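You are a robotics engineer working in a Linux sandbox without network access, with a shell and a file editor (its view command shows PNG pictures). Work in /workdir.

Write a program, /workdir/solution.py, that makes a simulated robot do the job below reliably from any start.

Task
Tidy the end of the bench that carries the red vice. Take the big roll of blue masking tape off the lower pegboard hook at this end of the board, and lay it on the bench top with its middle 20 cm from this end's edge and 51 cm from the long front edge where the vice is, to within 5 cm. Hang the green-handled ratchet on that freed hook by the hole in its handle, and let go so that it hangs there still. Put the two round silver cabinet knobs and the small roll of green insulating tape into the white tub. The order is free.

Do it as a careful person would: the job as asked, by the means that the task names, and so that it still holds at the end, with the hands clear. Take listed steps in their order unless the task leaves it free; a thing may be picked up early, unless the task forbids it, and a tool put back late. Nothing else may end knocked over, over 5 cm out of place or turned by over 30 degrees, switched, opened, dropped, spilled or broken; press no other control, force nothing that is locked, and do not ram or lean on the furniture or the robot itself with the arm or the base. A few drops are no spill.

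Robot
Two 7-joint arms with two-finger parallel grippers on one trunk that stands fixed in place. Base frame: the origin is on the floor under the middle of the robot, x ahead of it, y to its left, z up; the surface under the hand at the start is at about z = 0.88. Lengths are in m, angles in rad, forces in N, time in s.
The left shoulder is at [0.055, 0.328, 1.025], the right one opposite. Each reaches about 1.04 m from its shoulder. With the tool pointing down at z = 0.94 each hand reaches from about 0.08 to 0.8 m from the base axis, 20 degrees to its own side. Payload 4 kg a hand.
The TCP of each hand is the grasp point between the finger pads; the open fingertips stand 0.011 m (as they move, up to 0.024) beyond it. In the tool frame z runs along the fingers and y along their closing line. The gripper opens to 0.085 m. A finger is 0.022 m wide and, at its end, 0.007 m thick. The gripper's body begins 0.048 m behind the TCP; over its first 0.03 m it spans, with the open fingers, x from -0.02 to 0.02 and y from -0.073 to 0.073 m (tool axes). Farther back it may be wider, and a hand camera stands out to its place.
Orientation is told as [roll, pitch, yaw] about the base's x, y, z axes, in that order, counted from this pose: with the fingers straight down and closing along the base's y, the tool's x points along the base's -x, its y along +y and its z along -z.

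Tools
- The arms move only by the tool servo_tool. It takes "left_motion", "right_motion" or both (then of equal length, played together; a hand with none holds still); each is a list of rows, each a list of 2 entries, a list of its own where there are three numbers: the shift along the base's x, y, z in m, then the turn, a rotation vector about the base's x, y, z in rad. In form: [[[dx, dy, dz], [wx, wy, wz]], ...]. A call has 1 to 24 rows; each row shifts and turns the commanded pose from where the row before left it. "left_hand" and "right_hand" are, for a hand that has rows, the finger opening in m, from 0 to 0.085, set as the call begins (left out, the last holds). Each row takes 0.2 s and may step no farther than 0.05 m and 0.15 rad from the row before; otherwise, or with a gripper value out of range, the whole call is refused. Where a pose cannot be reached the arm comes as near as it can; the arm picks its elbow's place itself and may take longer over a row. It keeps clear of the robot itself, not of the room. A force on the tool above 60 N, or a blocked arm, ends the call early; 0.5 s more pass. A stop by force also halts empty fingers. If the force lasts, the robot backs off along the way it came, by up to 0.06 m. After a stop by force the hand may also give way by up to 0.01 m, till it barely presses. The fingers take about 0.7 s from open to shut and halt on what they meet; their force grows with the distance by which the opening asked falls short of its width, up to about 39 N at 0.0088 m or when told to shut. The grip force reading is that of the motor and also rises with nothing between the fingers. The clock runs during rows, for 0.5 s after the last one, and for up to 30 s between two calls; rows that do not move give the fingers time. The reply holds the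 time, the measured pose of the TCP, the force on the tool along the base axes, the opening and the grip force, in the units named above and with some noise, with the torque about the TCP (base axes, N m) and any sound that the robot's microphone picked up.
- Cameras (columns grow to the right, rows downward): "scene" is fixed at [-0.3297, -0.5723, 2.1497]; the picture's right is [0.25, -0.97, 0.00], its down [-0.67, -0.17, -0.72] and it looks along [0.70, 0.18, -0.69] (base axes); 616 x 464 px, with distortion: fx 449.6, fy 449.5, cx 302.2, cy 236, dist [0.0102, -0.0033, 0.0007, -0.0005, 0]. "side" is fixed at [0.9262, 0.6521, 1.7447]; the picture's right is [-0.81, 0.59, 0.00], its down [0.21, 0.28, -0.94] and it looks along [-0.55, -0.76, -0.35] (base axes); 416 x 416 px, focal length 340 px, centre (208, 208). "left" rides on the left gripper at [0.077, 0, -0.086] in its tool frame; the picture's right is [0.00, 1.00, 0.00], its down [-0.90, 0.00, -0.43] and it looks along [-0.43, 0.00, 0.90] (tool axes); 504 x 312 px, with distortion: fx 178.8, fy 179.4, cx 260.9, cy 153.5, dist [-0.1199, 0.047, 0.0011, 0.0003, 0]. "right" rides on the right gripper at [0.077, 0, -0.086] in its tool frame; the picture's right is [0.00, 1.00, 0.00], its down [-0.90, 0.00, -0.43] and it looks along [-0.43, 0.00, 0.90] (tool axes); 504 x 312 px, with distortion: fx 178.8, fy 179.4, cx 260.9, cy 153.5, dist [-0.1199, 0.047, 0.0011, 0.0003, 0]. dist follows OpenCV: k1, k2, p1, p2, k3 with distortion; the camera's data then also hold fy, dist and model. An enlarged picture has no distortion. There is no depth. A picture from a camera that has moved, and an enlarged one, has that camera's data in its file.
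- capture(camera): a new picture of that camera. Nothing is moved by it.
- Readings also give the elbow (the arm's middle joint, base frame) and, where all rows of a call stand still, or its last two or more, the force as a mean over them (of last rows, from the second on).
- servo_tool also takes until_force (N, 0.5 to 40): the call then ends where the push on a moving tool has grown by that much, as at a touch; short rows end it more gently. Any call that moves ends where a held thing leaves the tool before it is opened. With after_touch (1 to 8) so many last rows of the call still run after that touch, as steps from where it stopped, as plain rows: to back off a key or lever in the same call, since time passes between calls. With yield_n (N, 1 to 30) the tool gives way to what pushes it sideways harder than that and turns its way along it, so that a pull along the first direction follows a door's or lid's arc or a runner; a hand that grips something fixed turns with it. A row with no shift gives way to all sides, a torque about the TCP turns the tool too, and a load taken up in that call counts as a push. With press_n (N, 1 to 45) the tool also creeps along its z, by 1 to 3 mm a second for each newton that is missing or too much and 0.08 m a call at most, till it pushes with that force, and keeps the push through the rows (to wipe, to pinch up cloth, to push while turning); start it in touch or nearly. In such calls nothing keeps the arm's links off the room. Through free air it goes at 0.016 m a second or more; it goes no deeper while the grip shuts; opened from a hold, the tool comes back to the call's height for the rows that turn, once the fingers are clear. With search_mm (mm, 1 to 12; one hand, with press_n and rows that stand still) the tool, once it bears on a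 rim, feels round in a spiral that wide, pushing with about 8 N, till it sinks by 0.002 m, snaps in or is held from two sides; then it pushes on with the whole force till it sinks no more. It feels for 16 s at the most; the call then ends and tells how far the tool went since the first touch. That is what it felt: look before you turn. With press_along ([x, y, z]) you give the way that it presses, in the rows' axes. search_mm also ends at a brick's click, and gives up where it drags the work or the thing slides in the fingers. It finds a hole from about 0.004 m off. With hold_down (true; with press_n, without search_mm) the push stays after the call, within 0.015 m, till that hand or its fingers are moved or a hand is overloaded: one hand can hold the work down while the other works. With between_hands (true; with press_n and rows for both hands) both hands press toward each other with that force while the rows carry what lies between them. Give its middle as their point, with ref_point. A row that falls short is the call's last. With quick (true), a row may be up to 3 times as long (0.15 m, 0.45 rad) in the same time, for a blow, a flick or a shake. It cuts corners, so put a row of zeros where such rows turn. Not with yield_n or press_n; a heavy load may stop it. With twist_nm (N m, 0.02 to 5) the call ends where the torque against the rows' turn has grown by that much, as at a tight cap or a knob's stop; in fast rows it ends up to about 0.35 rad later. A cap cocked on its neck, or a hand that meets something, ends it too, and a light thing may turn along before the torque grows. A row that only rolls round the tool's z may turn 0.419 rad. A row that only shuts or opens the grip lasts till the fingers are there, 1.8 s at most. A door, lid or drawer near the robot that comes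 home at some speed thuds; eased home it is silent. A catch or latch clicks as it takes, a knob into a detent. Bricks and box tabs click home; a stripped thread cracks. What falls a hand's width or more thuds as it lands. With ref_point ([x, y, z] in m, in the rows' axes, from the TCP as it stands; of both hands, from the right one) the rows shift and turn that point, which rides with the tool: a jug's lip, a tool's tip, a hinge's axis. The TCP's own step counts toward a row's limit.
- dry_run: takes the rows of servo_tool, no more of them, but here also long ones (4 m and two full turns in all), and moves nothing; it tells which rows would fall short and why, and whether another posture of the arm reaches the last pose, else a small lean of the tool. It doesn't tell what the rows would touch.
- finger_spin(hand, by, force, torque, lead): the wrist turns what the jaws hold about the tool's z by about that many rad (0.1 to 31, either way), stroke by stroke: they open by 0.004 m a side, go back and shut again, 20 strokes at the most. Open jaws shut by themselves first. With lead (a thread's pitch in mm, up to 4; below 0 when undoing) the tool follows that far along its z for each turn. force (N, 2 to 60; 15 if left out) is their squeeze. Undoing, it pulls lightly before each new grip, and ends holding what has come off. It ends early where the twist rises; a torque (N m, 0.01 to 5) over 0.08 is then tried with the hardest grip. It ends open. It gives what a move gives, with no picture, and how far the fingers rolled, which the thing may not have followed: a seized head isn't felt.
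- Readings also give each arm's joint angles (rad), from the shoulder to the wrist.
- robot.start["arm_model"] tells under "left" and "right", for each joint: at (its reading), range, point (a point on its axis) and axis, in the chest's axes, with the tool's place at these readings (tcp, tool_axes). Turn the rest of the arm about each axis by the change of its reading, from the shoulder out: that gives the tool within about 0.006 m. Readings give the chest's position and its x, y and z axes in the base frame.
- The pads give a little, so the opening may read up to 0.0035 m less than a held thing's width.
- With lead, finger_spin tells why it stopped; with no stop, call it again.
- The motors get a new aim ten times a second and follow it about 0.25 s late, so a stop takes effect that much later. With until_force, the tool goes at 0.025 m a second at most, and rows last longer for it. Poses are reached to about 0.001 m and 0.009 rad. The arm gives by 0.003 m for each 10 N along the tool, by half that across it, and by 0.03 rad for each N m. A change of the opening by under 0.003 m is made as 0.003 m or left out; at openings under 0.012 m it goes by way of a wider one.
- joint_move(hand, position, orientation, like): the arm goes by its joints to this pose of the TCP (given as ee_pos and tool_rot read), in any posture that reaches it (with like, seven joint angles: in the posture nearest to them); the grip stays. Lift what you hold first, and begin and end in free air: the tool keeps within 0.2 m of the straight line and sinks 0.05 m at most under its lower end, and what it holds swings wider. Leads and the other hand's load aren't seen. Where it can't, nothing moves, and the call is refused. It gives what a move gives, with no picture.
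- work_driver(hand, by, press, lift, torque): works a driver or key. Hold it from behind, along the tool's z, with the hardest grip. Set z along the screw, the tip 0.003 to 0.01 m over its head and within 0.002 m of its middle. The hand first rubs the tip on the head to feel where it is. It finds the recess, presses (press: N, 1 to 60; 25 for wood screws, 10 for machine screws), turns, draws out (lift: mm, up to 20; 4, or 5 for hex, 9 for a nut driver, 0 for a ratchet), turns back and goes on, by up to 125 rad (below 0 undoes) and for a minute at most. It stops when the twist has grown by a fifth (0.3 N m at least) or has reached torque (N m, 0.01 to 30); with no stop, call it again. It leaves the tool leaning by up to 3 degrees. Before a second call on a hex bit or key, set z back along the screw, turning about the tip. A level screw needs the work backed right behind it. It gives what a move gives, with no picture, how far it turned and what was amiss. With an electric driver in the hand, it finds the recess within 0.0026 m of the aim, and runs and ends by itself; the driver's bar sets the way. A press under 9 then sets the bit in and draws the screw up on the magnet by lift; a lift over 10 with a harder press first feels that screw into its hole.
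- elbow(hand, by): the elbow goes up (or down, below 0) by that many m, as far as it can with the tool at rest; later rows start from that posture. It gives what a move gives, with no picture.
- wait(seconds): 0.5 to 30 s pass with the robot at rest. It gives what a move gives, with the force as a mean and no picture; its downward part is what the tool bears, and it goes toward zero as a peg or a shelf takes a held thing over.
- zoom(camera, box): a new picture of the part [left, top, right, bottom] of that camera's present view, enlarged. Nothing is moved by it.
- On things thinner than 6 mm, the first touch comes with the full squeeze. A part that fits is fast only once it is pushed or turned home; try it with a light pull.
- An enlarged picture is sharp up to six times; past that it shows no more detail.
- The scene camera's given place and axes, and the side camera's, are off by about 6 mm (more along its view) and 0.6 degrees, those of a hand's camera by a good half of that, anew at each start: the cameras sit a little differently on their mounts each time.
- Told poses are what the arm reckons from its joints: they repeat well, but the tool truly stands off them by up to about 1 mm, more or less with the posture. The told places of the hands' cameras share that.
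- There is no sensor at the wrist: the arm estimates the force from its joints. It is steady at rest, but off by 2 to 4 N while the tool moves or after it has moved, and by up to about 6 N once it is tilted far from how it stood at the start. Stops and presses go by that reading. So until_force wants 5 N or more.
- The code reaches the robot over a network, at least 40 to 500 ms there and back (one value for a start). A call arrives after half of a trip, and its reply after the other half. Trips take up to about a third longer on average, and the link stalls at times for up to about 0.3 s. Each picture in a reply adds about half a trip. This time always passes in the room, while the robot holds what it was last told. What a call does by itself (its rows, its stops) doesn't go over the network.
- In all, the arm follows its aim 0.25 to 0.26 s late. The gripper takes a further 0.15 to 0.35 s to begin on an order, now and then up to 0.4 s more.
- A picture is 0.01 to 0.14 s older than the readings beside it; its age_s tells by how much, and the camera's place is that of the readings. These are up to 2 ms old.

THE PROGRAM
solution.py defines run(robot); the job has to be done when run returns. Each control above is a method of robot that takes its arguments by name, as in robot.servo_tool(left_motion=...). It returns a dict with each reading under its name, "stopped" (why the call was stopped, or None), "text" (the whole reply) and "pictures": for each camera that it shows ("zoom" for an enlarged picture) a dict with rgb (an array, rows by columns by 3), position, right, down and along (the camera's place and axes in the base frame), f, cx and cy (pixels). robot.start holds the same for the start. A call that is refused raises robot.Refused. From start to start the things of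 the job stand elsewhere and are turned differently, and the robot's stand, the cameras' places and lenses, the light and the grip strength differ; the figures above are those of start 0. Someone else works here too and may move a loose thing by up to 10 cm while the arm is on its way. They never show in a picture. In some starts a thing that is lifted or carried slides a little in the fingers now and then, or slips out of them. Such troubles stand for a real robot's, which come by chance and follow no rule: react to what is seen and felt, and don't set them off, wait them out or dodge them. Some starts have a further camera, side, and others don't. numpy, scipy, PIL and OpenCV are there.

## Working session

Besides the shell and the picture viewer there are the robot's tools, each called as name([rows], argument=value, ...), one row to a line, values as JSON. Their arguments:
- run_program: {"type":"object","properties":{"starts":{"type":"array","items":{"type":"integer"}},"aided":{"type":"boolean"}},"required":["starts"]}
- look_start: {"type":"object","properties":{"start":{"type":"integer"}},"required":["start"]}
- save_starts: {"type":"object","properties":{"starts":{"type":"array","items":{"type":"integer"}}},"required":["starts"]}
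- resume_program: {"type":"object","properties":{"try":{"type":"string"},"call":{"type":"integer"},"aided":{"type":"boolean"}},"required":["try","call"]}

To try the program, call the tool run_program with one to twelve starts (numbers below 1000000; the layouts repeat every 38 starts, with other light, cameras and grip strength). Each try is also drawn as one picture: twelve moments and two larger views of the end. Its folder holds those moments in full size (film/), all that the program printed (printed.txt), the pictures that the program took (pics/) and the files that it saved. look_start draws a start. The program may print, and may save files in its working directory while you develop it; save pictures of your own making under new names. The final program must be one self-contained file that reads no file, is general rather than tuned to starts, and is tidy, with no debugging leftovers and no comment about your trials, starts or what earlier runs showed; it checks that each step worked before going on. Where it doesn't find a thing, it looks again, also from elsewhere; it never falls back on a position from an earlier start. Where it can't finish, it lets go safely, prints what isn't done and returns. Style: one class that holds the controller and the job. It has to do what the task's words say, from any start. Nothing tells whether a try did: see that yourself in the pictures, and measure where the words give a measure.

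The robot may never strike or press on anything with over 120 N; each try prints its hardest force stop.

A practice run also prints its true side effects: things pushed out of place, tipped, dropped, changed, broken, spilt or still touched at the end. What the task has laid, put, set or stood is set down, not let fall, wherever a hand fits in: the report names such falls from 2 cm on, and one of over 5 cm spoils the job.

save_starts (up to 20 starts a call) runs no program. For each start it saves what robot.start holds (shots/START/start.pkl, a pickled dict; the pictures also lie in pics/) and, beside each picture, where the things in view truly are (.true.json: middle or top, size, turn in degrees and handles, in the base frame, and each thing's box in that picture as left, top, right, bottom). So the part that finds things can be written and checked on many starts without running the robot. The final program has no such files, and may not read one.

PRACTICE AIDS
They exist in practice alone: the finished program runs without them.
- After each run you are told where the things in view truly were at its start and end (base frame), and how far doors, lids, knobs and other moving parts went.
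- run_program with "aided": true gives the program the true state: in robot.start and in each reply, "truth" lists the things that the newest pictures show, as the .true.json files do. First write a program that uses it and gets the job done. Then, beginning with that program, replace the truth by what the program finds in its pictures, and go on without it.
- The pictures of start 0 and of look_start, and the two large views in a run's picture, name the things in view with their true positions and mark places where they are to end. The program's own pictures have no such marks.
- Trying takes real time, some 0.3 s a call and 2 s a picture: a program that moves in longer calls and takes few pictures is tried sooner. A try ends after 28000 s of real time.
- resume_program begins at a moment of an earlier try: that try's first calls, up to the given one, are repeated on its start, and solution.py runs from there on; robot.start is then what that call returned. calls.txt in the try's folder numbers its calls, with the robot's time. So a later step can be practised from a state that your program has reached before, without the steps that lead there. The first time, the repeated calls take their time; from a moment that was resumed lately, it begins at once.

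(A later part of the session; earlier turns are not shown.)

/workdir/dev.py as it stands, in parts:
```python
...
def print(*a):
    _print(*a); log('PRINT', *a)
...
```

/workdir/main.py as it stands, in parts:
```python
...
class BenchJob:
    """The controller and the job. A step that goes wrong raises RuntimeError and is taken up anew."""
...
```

run_program(starts=[2,6,8,19,27,31])

```text
start 2: the program ran to its end; ended at 2935 s after 1050 calls; force stops 0; side effects: none; picture: runs/075_start2/film.png
truly, at the start (base frame, m): masking tape middle [0.402, -0.794, 1.591], turned -11.0 degrees; ratchet middle [0.49, -0.507, 0.896], turned 170.0 degrees; bottom right pegboard hook top [0.402, -0.761, 1.629], turned 180.0 degrees; insulating tape middle [0.498, -0.139, 0.889], turned 90.0 degrees; weighing tub inside top [0.461, -0.271, 0.883], turned 89.0 degrees; cabinet knob middle [0.406, -0.387, 0.892], turned -47.0 degrees; cabinet knob middle [0.278, -0.393, 0.892], turned 160.0 degrees; weighing tub middle [0.461, -0.271, 0.905], turned 89.0 degrees; vice jaw middle [0.34, -0.097, 0.958], slid to 0.0 (shut 0.0, open 0.064); vice screw handle middle [0.316, -0.007, 0.93], turned to 0.0 degrees (shut 0.0, open 3840.0); bench grinder wheels middle [0.77, -0.43, 1.005], turned to 0.0 degrees (shut 0.0, open 180.0)
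truly, at the end (base frame, m): masking tape middle [0.403, -0.609, 0.892], turned -125.0 degrees; ratchet middle [0.407, -0.588, 0.919], turned 84.0 degrees; bottom right pegboard hook top [0.402, -0.761, 1.629], turned 180.0 degrees; insulating tape middle [0.447, -0.297, 0.893], turned 107.0 degrees; weighing tub inside top [0.461, -0.271, 0.883], turned 89.0 degrees; cabinet knob middle [0.456, -0.235, 0.896], turned -45.0 degrees; cabinet knob middle [0.492, -0.252, 0.896], turned -117.0 degrees; weighing tub middle [0.461, -0.271, 0.905], turned 89.0 degrees; vice jaw middle [0.34, -0.097, 0.958], slid to 0.0 (shut 0.0, open 0.064); bench grinder wheels middle [0.77, -0.43, 1.005], turned to 0.0 degrees (shut 0.0, open 180.0); vice screw handle middle [0.316, -0.007, 0.93], turned to 0.0 degrees (shut 0.0, open 3840.0); bench grinder switch middle [0.77, -0.355, 0.908], turned to -7.0 degrees (shut -7.0, open 7.0)
truly, parts that move: vice jaw slides from 0 (shut) to 64 (open) mm: 0 at the start, 0 to 0 on the way, 0 at the end; vice screw handle turns from 0 (shut) to 3840 (open) degrees: 0 at the start, 0 to 0 on the way, 0 at the end; bench grinder wheels turns from 0 (shut) to 180 (open) degrees: 0 at the start, 0 to 0 on the way, 0 at the end; bench grinder switch turns from -7 (shut) to 7 (open) degrees: -7 at the start, -7 to -7 on the way, -7 at the end
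Trouble: the fingers did not shut on the knob.
drop mode 2 [ 0.38 -0.56  1.62]
Trouble: forced drop.
Trouble: the ratchet is not where it was seen before.
Trouble: the ratchet is not where it was seen before.
Trouble: the ratchet is not where it was seen before.
Trouble: the roll is not found on its hook.
Trouble: the hook is not free.
Trouble: the ratchet is not where it was seen before.
Trouble: the ratchet is not where it was seen before.
Trouble: the ratchet is not where it was seen before.
Trouble: the roll is not found on its hook.
Trouble: the roll is not found on its hook.
Trouble: the roll is not found on its hook.
Trouble: the hook is not free.
Trouble: the hook is not free.
Trouble: the hook is not free.
Trouble: the ratchet is not where it was seen before.
Trouble: the ratchet is not where it was seen before.
Trouble: the ratchet is not where it was seen before.
Trouble: the roll is not found on its hook.
Trouble: the roll is not found on its hook.
Trouble: the roll is not found on its hook.
Trouble: the hook is not free.
Trouble: the hook is not free.
Not done: laying the ratchet ready; laying the blue roll at its place; hanging the ratchet on the hook.

start 6: the program ran to its end; ended at 1415 s after 572 calls; force stops 0; side effects: none; picture: runs/075_start6/film.png
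truly, at the start (base frame, m): masking tape middle [0.402, -0.794, 1.591], turned -11.0 degrees; ratchet middle [0.381, -0.482, 0.896], turned 102.0 degrees; bottom right pegboard hook top [0.402, -0.761, 1.629], turned 180.0 degrees; insulating tape middle [0.548, -0.348, 0.889], turned -158.0 degrees; weighing tub inside top [0.689, -0.245, 0.883], turned -40.0 degrees; cabinet knob middle [0.53, -0.507, 0.892], turned -19.0 degrees; cabinet knob middle [0.293, -0.478, 0.892], turned 101.0 degrees; vice jaw middle [0.34, -0.097, 0.958], slid to 0.0 (shut 0.0, open 0.064); vice screw handle middle [0.316, -0.007, 0.93], turned to 0.0 degrees (shut 0.0, open 3840.0); weighing tub middle [0.689, -0.245, 0.905], turned -40.0 degrees; bench grinder wheels middle [0.77, -0.43, 1.005], turned to 0.0 degrees (shut 0.0, open 180.0)
truly, at the end (base frame, m): 
truly, parts that move: vice jaw slides from 0 (shut) to 64 (open) mm: 0 at the start, 0 to 0 on the way, 0 at the end; vice screw handle turns from 0 (shut) to 3840 (open) degrees: 0 at the start, 0 to 0 on the way, 0 at the end; bench grinder wheels turns from 0 (shut) to 180 (open) degrees: 0 at the start, 0 to 0 on the way, 0 at the end; bench grinder switch turns from -7 (shut) to 7 (open) degrees: -7 at the start, -7 to -7 on the way, -7 at the end
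drop mode 2 [ 0.38 -0.56  1.62]
Trouble: forced drop.
Trouble: the ratchet is not where it was seen before.
Trouble: the ratchet is not where it was seen before.
Trouble: the ratchet is not where it was seen before.
Trouble: the ratchet does not lie right to be taken for hanging.
Trouble: the ratchet lay too cramped to be taken.
Trouble: the ratchet lay too cramped to be taken.
Trouble: the ratchet lay too cramped to be taken.
Trouble: the ratchet does not lie right to be taken for hanging.
Trouble: the ratchet does not lie right to be taken for hanging.
Trouble: the ratchet does not lie right to be taken for hanging.
Trouble: the ratchet lay too cramped to be taken.
Trouble: the ratchet lay too cramped to be taken.
Trouble: the ratchet lay too cramped to be taken.
Trouble: the ratchet does not lie right to be taken for hanging.
Trouble: the ratchet does not lie right to be taken for hanging.
Trouble: the ratchet does not lie right to be taken for hanging.
Not done: laying the ratchet ready; hanging the ratchet on the hook.

start 8: the program ran to its end; ended at 2652 s after 1027 calls; force stops 0; side effects: none; picture: runs/075_start8/film.png
truly, at the start (base frame, m): masking tape middle [0.352, -0.844, 1.591], turned -11.0 degrees; ratchet middle [0.319, -0.575, 0.896], turned 7.0 degrees; bottom right pegboard hook top [0.352, -0.811, 1.629], turned 180.0 degrees; insulating tape middle [0.469, -0.221, 0.889], turned 5.0 degrees; weighing tub inside top [0.417, -0.366, 0.883], turned -124.0 degrees; cabinet knob middle [0.506, -0.585, 0.892], turned 62.0 degrees; cabinet knob middle [0.211, -0.27, 0.892], turned -158.0 degrees; weighing tub middle [0.417, -0.366, 0.905], turned -124.0 degrees; vice jaw middle [0.29, -0.147, 0.958], slid to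 0.0 (shut 0.0, open 0.064); vice screw handle middle [0.266, -0.057, 0.93], turned to 0.0 degrees (shut 0.0, open 3840.0); bench grinder wheels middle [0.72, -0.48, 1.005], turned to 0.0 degrees (shut 0.0, open 180.0); bench grinder switch middle [0.72, -0.405, 0.908], turned to -7.0 degrees (shut -7.0, open 7.0)
truly, at the end (base frame, m): masking tape middle [0.366, -0.759, 0.892], turned -94.0 degrees; ratchet middle [0.381, -0.78, 0.92], turned 88.0 degrees; bottom right pegboard hook top [0.352, -0.811, 1.629], turned 180.0 degrees; insulating tape middle [0.392, -0.381, 0.893], turned 7.0 degrees; weighing tub inside top [0.417, -0.366, 0.883], turned -124.0 degrees; cabinet knob middle [0.447, -0.367, 0.896], turned 74.0 degrees; cabinet knob middle [0.424, -0.329, 0.896], turned 83.0 degrees; weighing tub middle [0.417, -0.366, 0.905], turned -124.0 degrees; vice jaw middle [0.29, -0.147, 0.958], slid to 0.0 (shut 0.0, open 0.064); bench grinder wheels middle [0.72, -0.48, 1.005], turned to 0.0 degrees (shut 0.0, open 180.0); bench grinder switch middle [0.72, -0.405, 0.908], turned to -7.0 degrees (shut -7.0, open 7.0); vice screw handle middle [0.266, -0.057, 0.93], turned to 0.0 degrees (shut 0.0, open 3840.0)
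truly, parts that move: vice jaw slides from 0 (shut) to 64 (open) mm: 0 at the start, 0 to 0 on the way, 0 at the end; vice screw handle turns from 0 (shut) to 3840 (open) degrees: 0 at the start, 0 to 0 on the way, 0 at the end; bench grinder wheels turns from 0 (shut) to 180 (open) degrees: 0 at the start, 0 to 0 on the way, 0 at the end; bench grinder switch turns from -7 (shut) to 7 (open) degrees: -7 at the start, -7 to -7 on the way, -7 at the end
Trouble: the fingers did not shut on the ratchet.
Trouble: the roll slipped from the fingers.
Trouble: the ratchet slipped from the fingers.
drop mode 0 [ 0.37 -0.57  1.47]
Trouble: forced drop.
Trouble: the roll is not found on its hook.
Trouble: the roll is not found on its hook.
Trouble: the hook is not free.
Trouble: the ratchet is not where it was seen before.
Trouble: the ratchet is not where it was seen before.
Trouble: the ratchet is not where it was seen before.
Trouble: the roll is not found on its hook.
Trouble: the roll is not found on its hook.
Trouble: the roll is not found on its hook.
Trouble: the hook is not free.
Trouble: the hook is not free.
Trouble: the hook is not free.
Trouble: the ratchet is not where it was seen before.
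Trouble: the ratchet is not where it was seen before.
Trouble: the ratchet is not where it was seen before.
Trouble: the roll is not found on its hook.
Trouble: the roll is not found on its hook.
Trouble: the roll is not found on its hook.
Trouble: the hook is not free.
Trouble: the hook is not free.
Not done: laying the ratchet ready; laying the blue roll at its place; hanging the ratchet on the hook.

start 19: the program ran to its end; ended at 505 s after 193 calls; force stops 0; side effects: none; picture: runs/075_start19/film.png
truly, at the start (base frame, m): masking tape middle [0.402, -0.794, 1.591], turned -11.0 degrees; ratchet middle [0.378, -0.502, 0.896], turned -171.0 degrees; bottom right pegboard hook top [0.402, -0.761, 1.629], turned 180.0 degrees; insulating tape middle [0.487, -0.197, 0.889], turned -54.0 degrees; weighing tub inside top [0.534, -0.345, 0.883], turned -81.0 degrees; cabinet knob middle [0.376, -0.297, 0.892], turned -33.0 degrees; cabinet knob middle [0.292, -0.616, 0.892], turned 44.0 degrees; weighing tub middle [0.534, -0.345, 0.905], turned -81.0 degrees; vice jaw middle [0.34, -0.097, 0.958], slid to 0.0 (shut 0.0, open 0.064); vice screw handle middle [0.316, -0.007, 0.93], turned to 0.0 degrees (shut 0.0, open 3840.0); bench grinder wheels middle [0.77, -0.43, 1.005], turned to 0.0 degrees (shut 0.0, open 180.0)
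truly, at the end (base frame, m): masking tape middle [0.408, -0.629, 0.892], turned -64.0 degrees; ratchet middle [0.39, -0.667, 1.573], turned 91.0 degrees; bottom right pegboard hook top [0.402, -0.761, 1.629], turned 180.0 degrees; insulating tape middle [0.554, -0.367, 0.893], turned -153.0 degrees; weighing tub inside top [0.534, -0.345, 0.883], turned -81.0 degrees; cabinet knob middle [0.533, -0.309, 0.896], turned 151.0 degrees; cabinet knob middle [0.504, -0.338, 0.896], turned 145.0 degrees; weighing tub middle [0.534, -0.345, 0.905], turned -81.0 degrees; vice jaw middle [0.34, -0.097, 0.958], slid to 0.0 (shut 0.0, open 0.064); bench grinder wheels middle [0.77, -0.43, 1.005], turned to 0.0 degrees (shut 0.0, open 180.0); vice screw handle middle [0.316, -0.007, 0.93], turned to 0.0 degrees (shut 0.0, open 3840.0); bench grinder switch middle [0.77, -0.355, 0.908], turned to -7.0 degrees (shut -7.0, open 7.0)
truly, parts that move: vice jaw slides from 0 (shut) to 64 (open) mm: 0 at the start, 0 to 0 on the way, 0 at the end; vice screw handle turns from 0 (shut) to 3840 (open) degrees: 0 at the start, 0 to 0 on the way, 0 at the end; bench grinder wheels turns from 0 (shut) to 180 (open) degrees: 0 at the start, 0 to 0 on the way, 0 at the end; bench grinder switch turns from -7 (shut) to 7 (open) degrees: -7 at the start, -7 to -7 on the way, -7 at the end
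drop mode 3 [ 0.35 -0.52  1.54]
Trouble: forced drop.
The job is done.

start 27: the program ran to its end; ended at 1356 s after 556 calls; force stops 0; side effects: none; picture: runs/075_start27/film.png
truly, at the start (base frame, m): masking tape middle [0.402, -0.794, 1.591], turned -11.0 degrees; ratchet middle [0.306, -0.508, 0.896], turned -16.0 degrees; bottom right pegboard hook top [0.402, -0.761, 1.629], turned 180.0 degrees; insulating tape middle [0.557, -0.223, 0.889], turned -74.0 degrees; weighing tub inside top [0.435, -0.369, 0.883], turned 98.0 degrees; cabinet knob middle [0.443, -0.558, 0.892], turned 75.0 degrees; cabinet knob middle [0.244, -0.262, 0.892], turned 113.0 degrees; weighing tub middle [0.435, -0.369, 0.905], turned 98.0 degrees; vice jaw middle [0.34, -0.097, 0.958], slid to 0.0 (shut 0.0, open 0.064); vice screw handle middle [0.316, -0.007, 0.93], turned to 0.0 degrees (shut 0.0, open 3840.0); bench grinder wheels middle [0.77, -0.43, 1.005], turned to 0.0 degrees (shut 0.0, open 180.0)
truly, at the end (base frame, m): masking tape middle [0.414, -0.608, 0.892], turned -65.0 degrees; ratchet middle [0.398, -0.641, 0.92], turned 90.0 degrees; bottom right pegboard hook top [0.402, -0.761, 1.629], turned 180.0 degrees; insulating tape middle [0.447, -0.341, 0.893], turned -71.0 degrees; weighing tub inside top [0.435, -0.369, 0.883], turned 98.0 degrees; cabinet knob middle [0.45, -0.401, 0.896], turned 50.0 degrees; cabinet knob middle [0.41, -0.393, 0.896], turned 120.0 degrees; weighing tub middle [0.435, -0.369, 0.905], turned 98.0 degrees; vice jaw middle [0.34, -0.097, 0.958], slid to 0.0 (shut 0.0, open 0.064); bench grinder wheels middle [0.77, -0.43, 1.005], turned to 0.0 degrees (shut 0.0, open 180.0); vice screw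 handle middle [0.316, -0.007, 0.93], turned to 0.0 degrees (shut 0.0, open 3840.0); bench grinder switch middle [0.77, -0.355, 0.908], turned to -7.0 degrees (shut -7.0, open 7.0)
truly, parts that move: vice jaw slides from 0 (shut) to 64 (open) mm: 0 at the start, 0 to 0 on the way, 0 at the end; vice screw handle turns from 0 (shut) to 3840 (open) degrees: 0 at the start, 0 to 0 on the way, 0 at the end; bench grinder wheels turns from 0 (shut) to 180 (open) degrees: 0 at the start, 0 to 0 on the way, 0 at the end; bench grinder switch turns from -7 (shut) to 7 (open) degrees: -7 at the start, -7 to -7 on the way, -7 at the end
Trouble: the ratchet slipped from the fingers.
Trouble: the ratchet slipped from the fingers.
drop mode 1 [ 0.39 -0.54  1.57]
Trouble: forced drop.
Trouble: the ratchet is not where it was seen before.
Trouble: the ratchet is not where it was seen before.
Trouble: the ratchet does not lie right to be taken for hanging.
Trouble: the ratchet is not where it was seen before.
Trouble: the ratchet is not where it was seen before.
Trouble: the ratchet is not where it was seen before.
Trouble: the ratchet does not lie right to be taken for hanging.
Trouble: the ratchet does not lie right to be taken for hanging.
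Trouble: the ratchet does not lie right to be taken for hanging.
Trouble: the ratchet is not where it was seen before.
Trouble: the ratchet is not where it was seen before.
Trouble: the ratchet is not where it was seen before.
Trouble: the ratchet does not lie right to be taken for hanging.
Trouble: the ratchet does not lie right to be taken for hanging.
Trouble: the ratchet does not lie right to be taken for hanging.
Not done: laying the ratchet ready; hanging the ratchet on the hook.

start 31: the program ran to its end; ended at 508 s after 215 calls; force stops 0; side effects: none; picture: runs/075_start31/film.png
truly, at the start (base frame, m): masking tape middle [0.402, -0.844, 1.591], turned -11.0 degrees; ratchet middle [0.548, -0.624, 0.896], turned 61.0 degrees; bottom right pegboard hook top [0.402, -0.811, 1.629], turned 180.0 degrees; insulating tape middle [0.537, -0.219, 0.889], turned 162.0 degrees; weighing tub inside top [0.532, -0.355, 0.883], turned -20.0 degrees; cabinet knob middle [0.251, -0.311, 0.892], turned 169.0 degrees; cabinet knob middle [0.438, -0.549, 0.892], turned 155.0 degrees; vice jaw middle [0.34, -0.147, 0.958], slid to 0.0 (shut 0.0, open 0.064); weighing tub middle [0.532, -0.355, 0.905], turned -20.0 degrees; vice screw handle middle [0.316, -0.057, 0.93], turned to 0.0 degrees (shut 0.0, open 3840.0); bench grinder wheels middle [0.77, -0.48, 1.005], turned to 0.0 degrees (shut 0.0, open 180.0)
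truly, at the end (base frame, m): 
truly, parts that move: vice jaw slides from 0 (shut) to 64 (open) mm: 0 at the start, 0 to 0 on the way, 0 at the end; vice screw handle turns from 0 (shut) to 3840 (open) degrees: 0 at the start, 0 to 0 on the way, 0 at the end; bench grinder wheels turns from 0 (shut) to 180 (open) degrees: 0 at the start, 0 to 0 on the way, 0 at the end; bench grinder switch turns from -7 (shut) to 7 (open) degrees: -7 at the start, -7 to -7 on the way, -7 at the end
drop mode 3 [ 0.35 -0.57  1.54]
Trouble: forced drop.
The job is done.
```

```bash
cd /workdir
for s in 2 6 8 27; do echo == $s; awk '/forced drop/{f=1} f' runs/075_start$s/log.txt | grep "SCORES\|SURVEY\|SPOT" | head -4 | cut -c1-230; done
grep -h -B1 -A14 "ratchet slipped" runs/0[56]*/log.txt | awk '/mv/ && / 1\.[56][0-9]*\)/ && / w 0.0 /{print}' | cut -c1-120 | head
cat > off6.py <<'E'
import pickle,sys,time
from main import *
class R: start=None
def load(run,nth=0):
    d=pickle.load(open(run+'/dev.pkl','rb')); j=BenchJob.__new__(BenchJob); j.mount,j.cast,j.corner=d['mount'],d['cast'],d['corner']
    V=d['views']; i=max(k for k,v in enumerate(V) if v['f']>1000 or v['target'][2]>1.2 and k<45) if 0 else None
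    return j,V
if __name__=='__main__':
    for s in (2,6,8,27):
        j,V=load('runs/075_start%d'%s)
        idx=[k for k,v in enumerate(V) if np.allclose(v['target'],(0.46,-0.40,0.88)) and k+9<len(V) and np.allclose(V[k+9]['target'],(0.46,-0.40,0.88))]
        print(s,len(V),idx)
E
python3 off6.py
```

```text
== 2
SCORES tub[1.07, 0.68] ratchet[0.56, 0.45] roll[0.56, 0.15] tape[] knob[0.5, 0.49, 0.47]
SCORES tub[1.05, 0.64] ratchet[0.81, 0.54] roll[0.58, 0.09] tape[] knob[0.51, 0.48, 0.34] fallen knob[0.47]
SURVEY corner (0.2010 -0.1110 0.8800) tub(0.4620 -0.2720 0.8800) yaw -91.2 ratchet(0.3722 -0.7719 0.8800) yaw 93.8 roll(0.4040 -0.7530 0.8800) yaw 178.8 tub: ['tape', 'knob', 'knob']
SPOT ratchet view 57 score 0.87 (0.3719 -0.7540 0.8800) yaw 98.4 shift [-0.3 17.9]
== 6
SCORES tub[1.15, 0.7] ratchet[0.6, 0.43] roll[0.67, 0.15] tape[] knob[0.47, 0.46, 0.45]
SCORES tub[1.12, 0.7] ratchet[0.83, 0.51] roll[0.66, 0.1] tape[] knob[0.48, 0.46, 0.35] fallen knob[]
SURVEY corner (0.1990 -0.1090 0.8800) tub(0.6884 -0.2438 0.8800) yaw -39.9 ratchet(0.3682 -0.7641 0.8800) yaw 99.2 roll(0.3965 -0.7412 0.8800) yaw -130.0 tub: ['tape', 'knob', 'knob']
SPOT ratchet view 46 score 0.84 (0.3789 -0.7553 0.8800) yaw 96.9 shift [10.8  8.8]
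== 8
SCORES tub[1.06, 0.64] ratchet[0.52, 0.46] roll[0.69, 0.17] tape[] knob[0.42, 0.41, 0.38]
SCORES tub[1.04, 0.62] ratchet[0.87, 0.54] roll[0.1] tape[0.13] knob[0.42, 0.42, 0.36] fallen knob[0.46]
SURVEY corner (0.1510 -0.1590 0.8800) tub(0.4176 -0.3642 0.8800) yaw 56.3 ratchet(0.3790 -0.7969 0.8800) yaw 89.6 tub: ['tape', 'knob', 'knob']
SCORES tub[1.06, 0.64] ratchet[0.46, 0.43] roll[0.69, 0.17] tape[] knob[0.41, 0.41, 0.37]
== 27
SCORES tub[1.08, 0.59] ratchet[0.61, 0.45] roll[0.67, 0.16] tape[] knob[0.49, 0.45, 0.39]
SCORES tub[1.05, 0.59] ratchet[0.85, 0.47] roll[0.67, 0.1] tape[] knob[0.49, 0.46, 0.36] fallen knob[0.49, 0.45, 0.43]
SURVEY corner (0.2010 -0.1090 0.8800) tub(0.4361 -0.3678 0.8800) yaw -81.7 ratchet(0.3870 -0.7630 0.8800) yaw 98.2 roll(0.4019 -0.7142 0.8800) yaw -171.8 tub: ['tape', 'knob', 'knob']
SPOT ratchet view 66 score 0.78 (0.3919 -0.7472 0.8800) yaw 94.3 shift [ 4.9 15.8]
  mv t=405.1 (0.3907 -0.5651 1.6134) hlb [-90.0, 87.0, 0.0] err [0.3 0.  0. ] w 0.0 F [1.6, 1.8, -4.0] q [0.3, 0.2, 0.2,
  mv t=399.2 (0.3391 -0.6616 1.5715) hlb [-90.0, 95.0, -0.0] err [-0.5 15.9 23.2] w 0.0 F [-1.2, 6.2, 2.0] q [0.2, -0.1,
2 467 [0, 17, 40, 49, 58, 67, 76, 96, 119, 136, 145, 154, 163, 172, 181, 190, 213, 236, 259, 276, 293, 310, 319, 328, 337, 346, 355, 364, 387, 410, 433, 450]
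6 231 [0, 29, 38, 47, 56, 65, 85, 95, 106, 117, 128, 138, 148, 158, 169, 180, 191, 201, 211, 221]
8 453 [0, 20, 35, 46, 59, 82, 105, 122, 131, 140, 149, 158, 167, 176, 199, 222, 245, 262, 279, 296, 305, 314, 323, 332, 341, 350, 373, 396, 419, 436]
27 233 [0, 20, 31, 40, 49, 58, 67, 87, 97, 108, 119, 130, 140, 150, 160, 171, 182, 193, 203, 213, 223]
```

```bash
cd /workdir; ls; wc -l main.py dev.py
```

```text
collect1.py
dead.pkl
dev.py
dv.py
e.py
e1.py
e2.py
e3.py
e4.py
e47.py
e48.py
e5.py
e50.py
e51.py
e6.py
e7.py
e_drag.py
e_drop.py
e_drop2.py
e_look.py
e_sag.py
e_tip.py
e_tip2.py
ed.py
grasps.py
kit.py
lg.py
lib.py
main.py
main_v1.py
main_v2.py
main_v3.py
main_v4.py
main_v5.py
main_v6.py
main_v7.py
main_v8.py
main_v8a.py
main_v9.py
mk.py
mounts.pkl
off1.py
off2.py
off2.txt
off3.py
off4.py
off5.py
off6.py
per.py
pics
pv.py
runs
sag.py
shape.py
shots
show.py
slides.py
sm.py
solution.py
start0
t.py
t1.py
t2.py
t3.py
t4.py
t5.py
t6.py
t7.py
t8.py
t9.py
tipd.py
tipo.py
tipv.py
tmp.png
tmp1.png
tools.py
truth.py
view
vis.py
 1283 main.py
   82 dev.py
 1365 total
```

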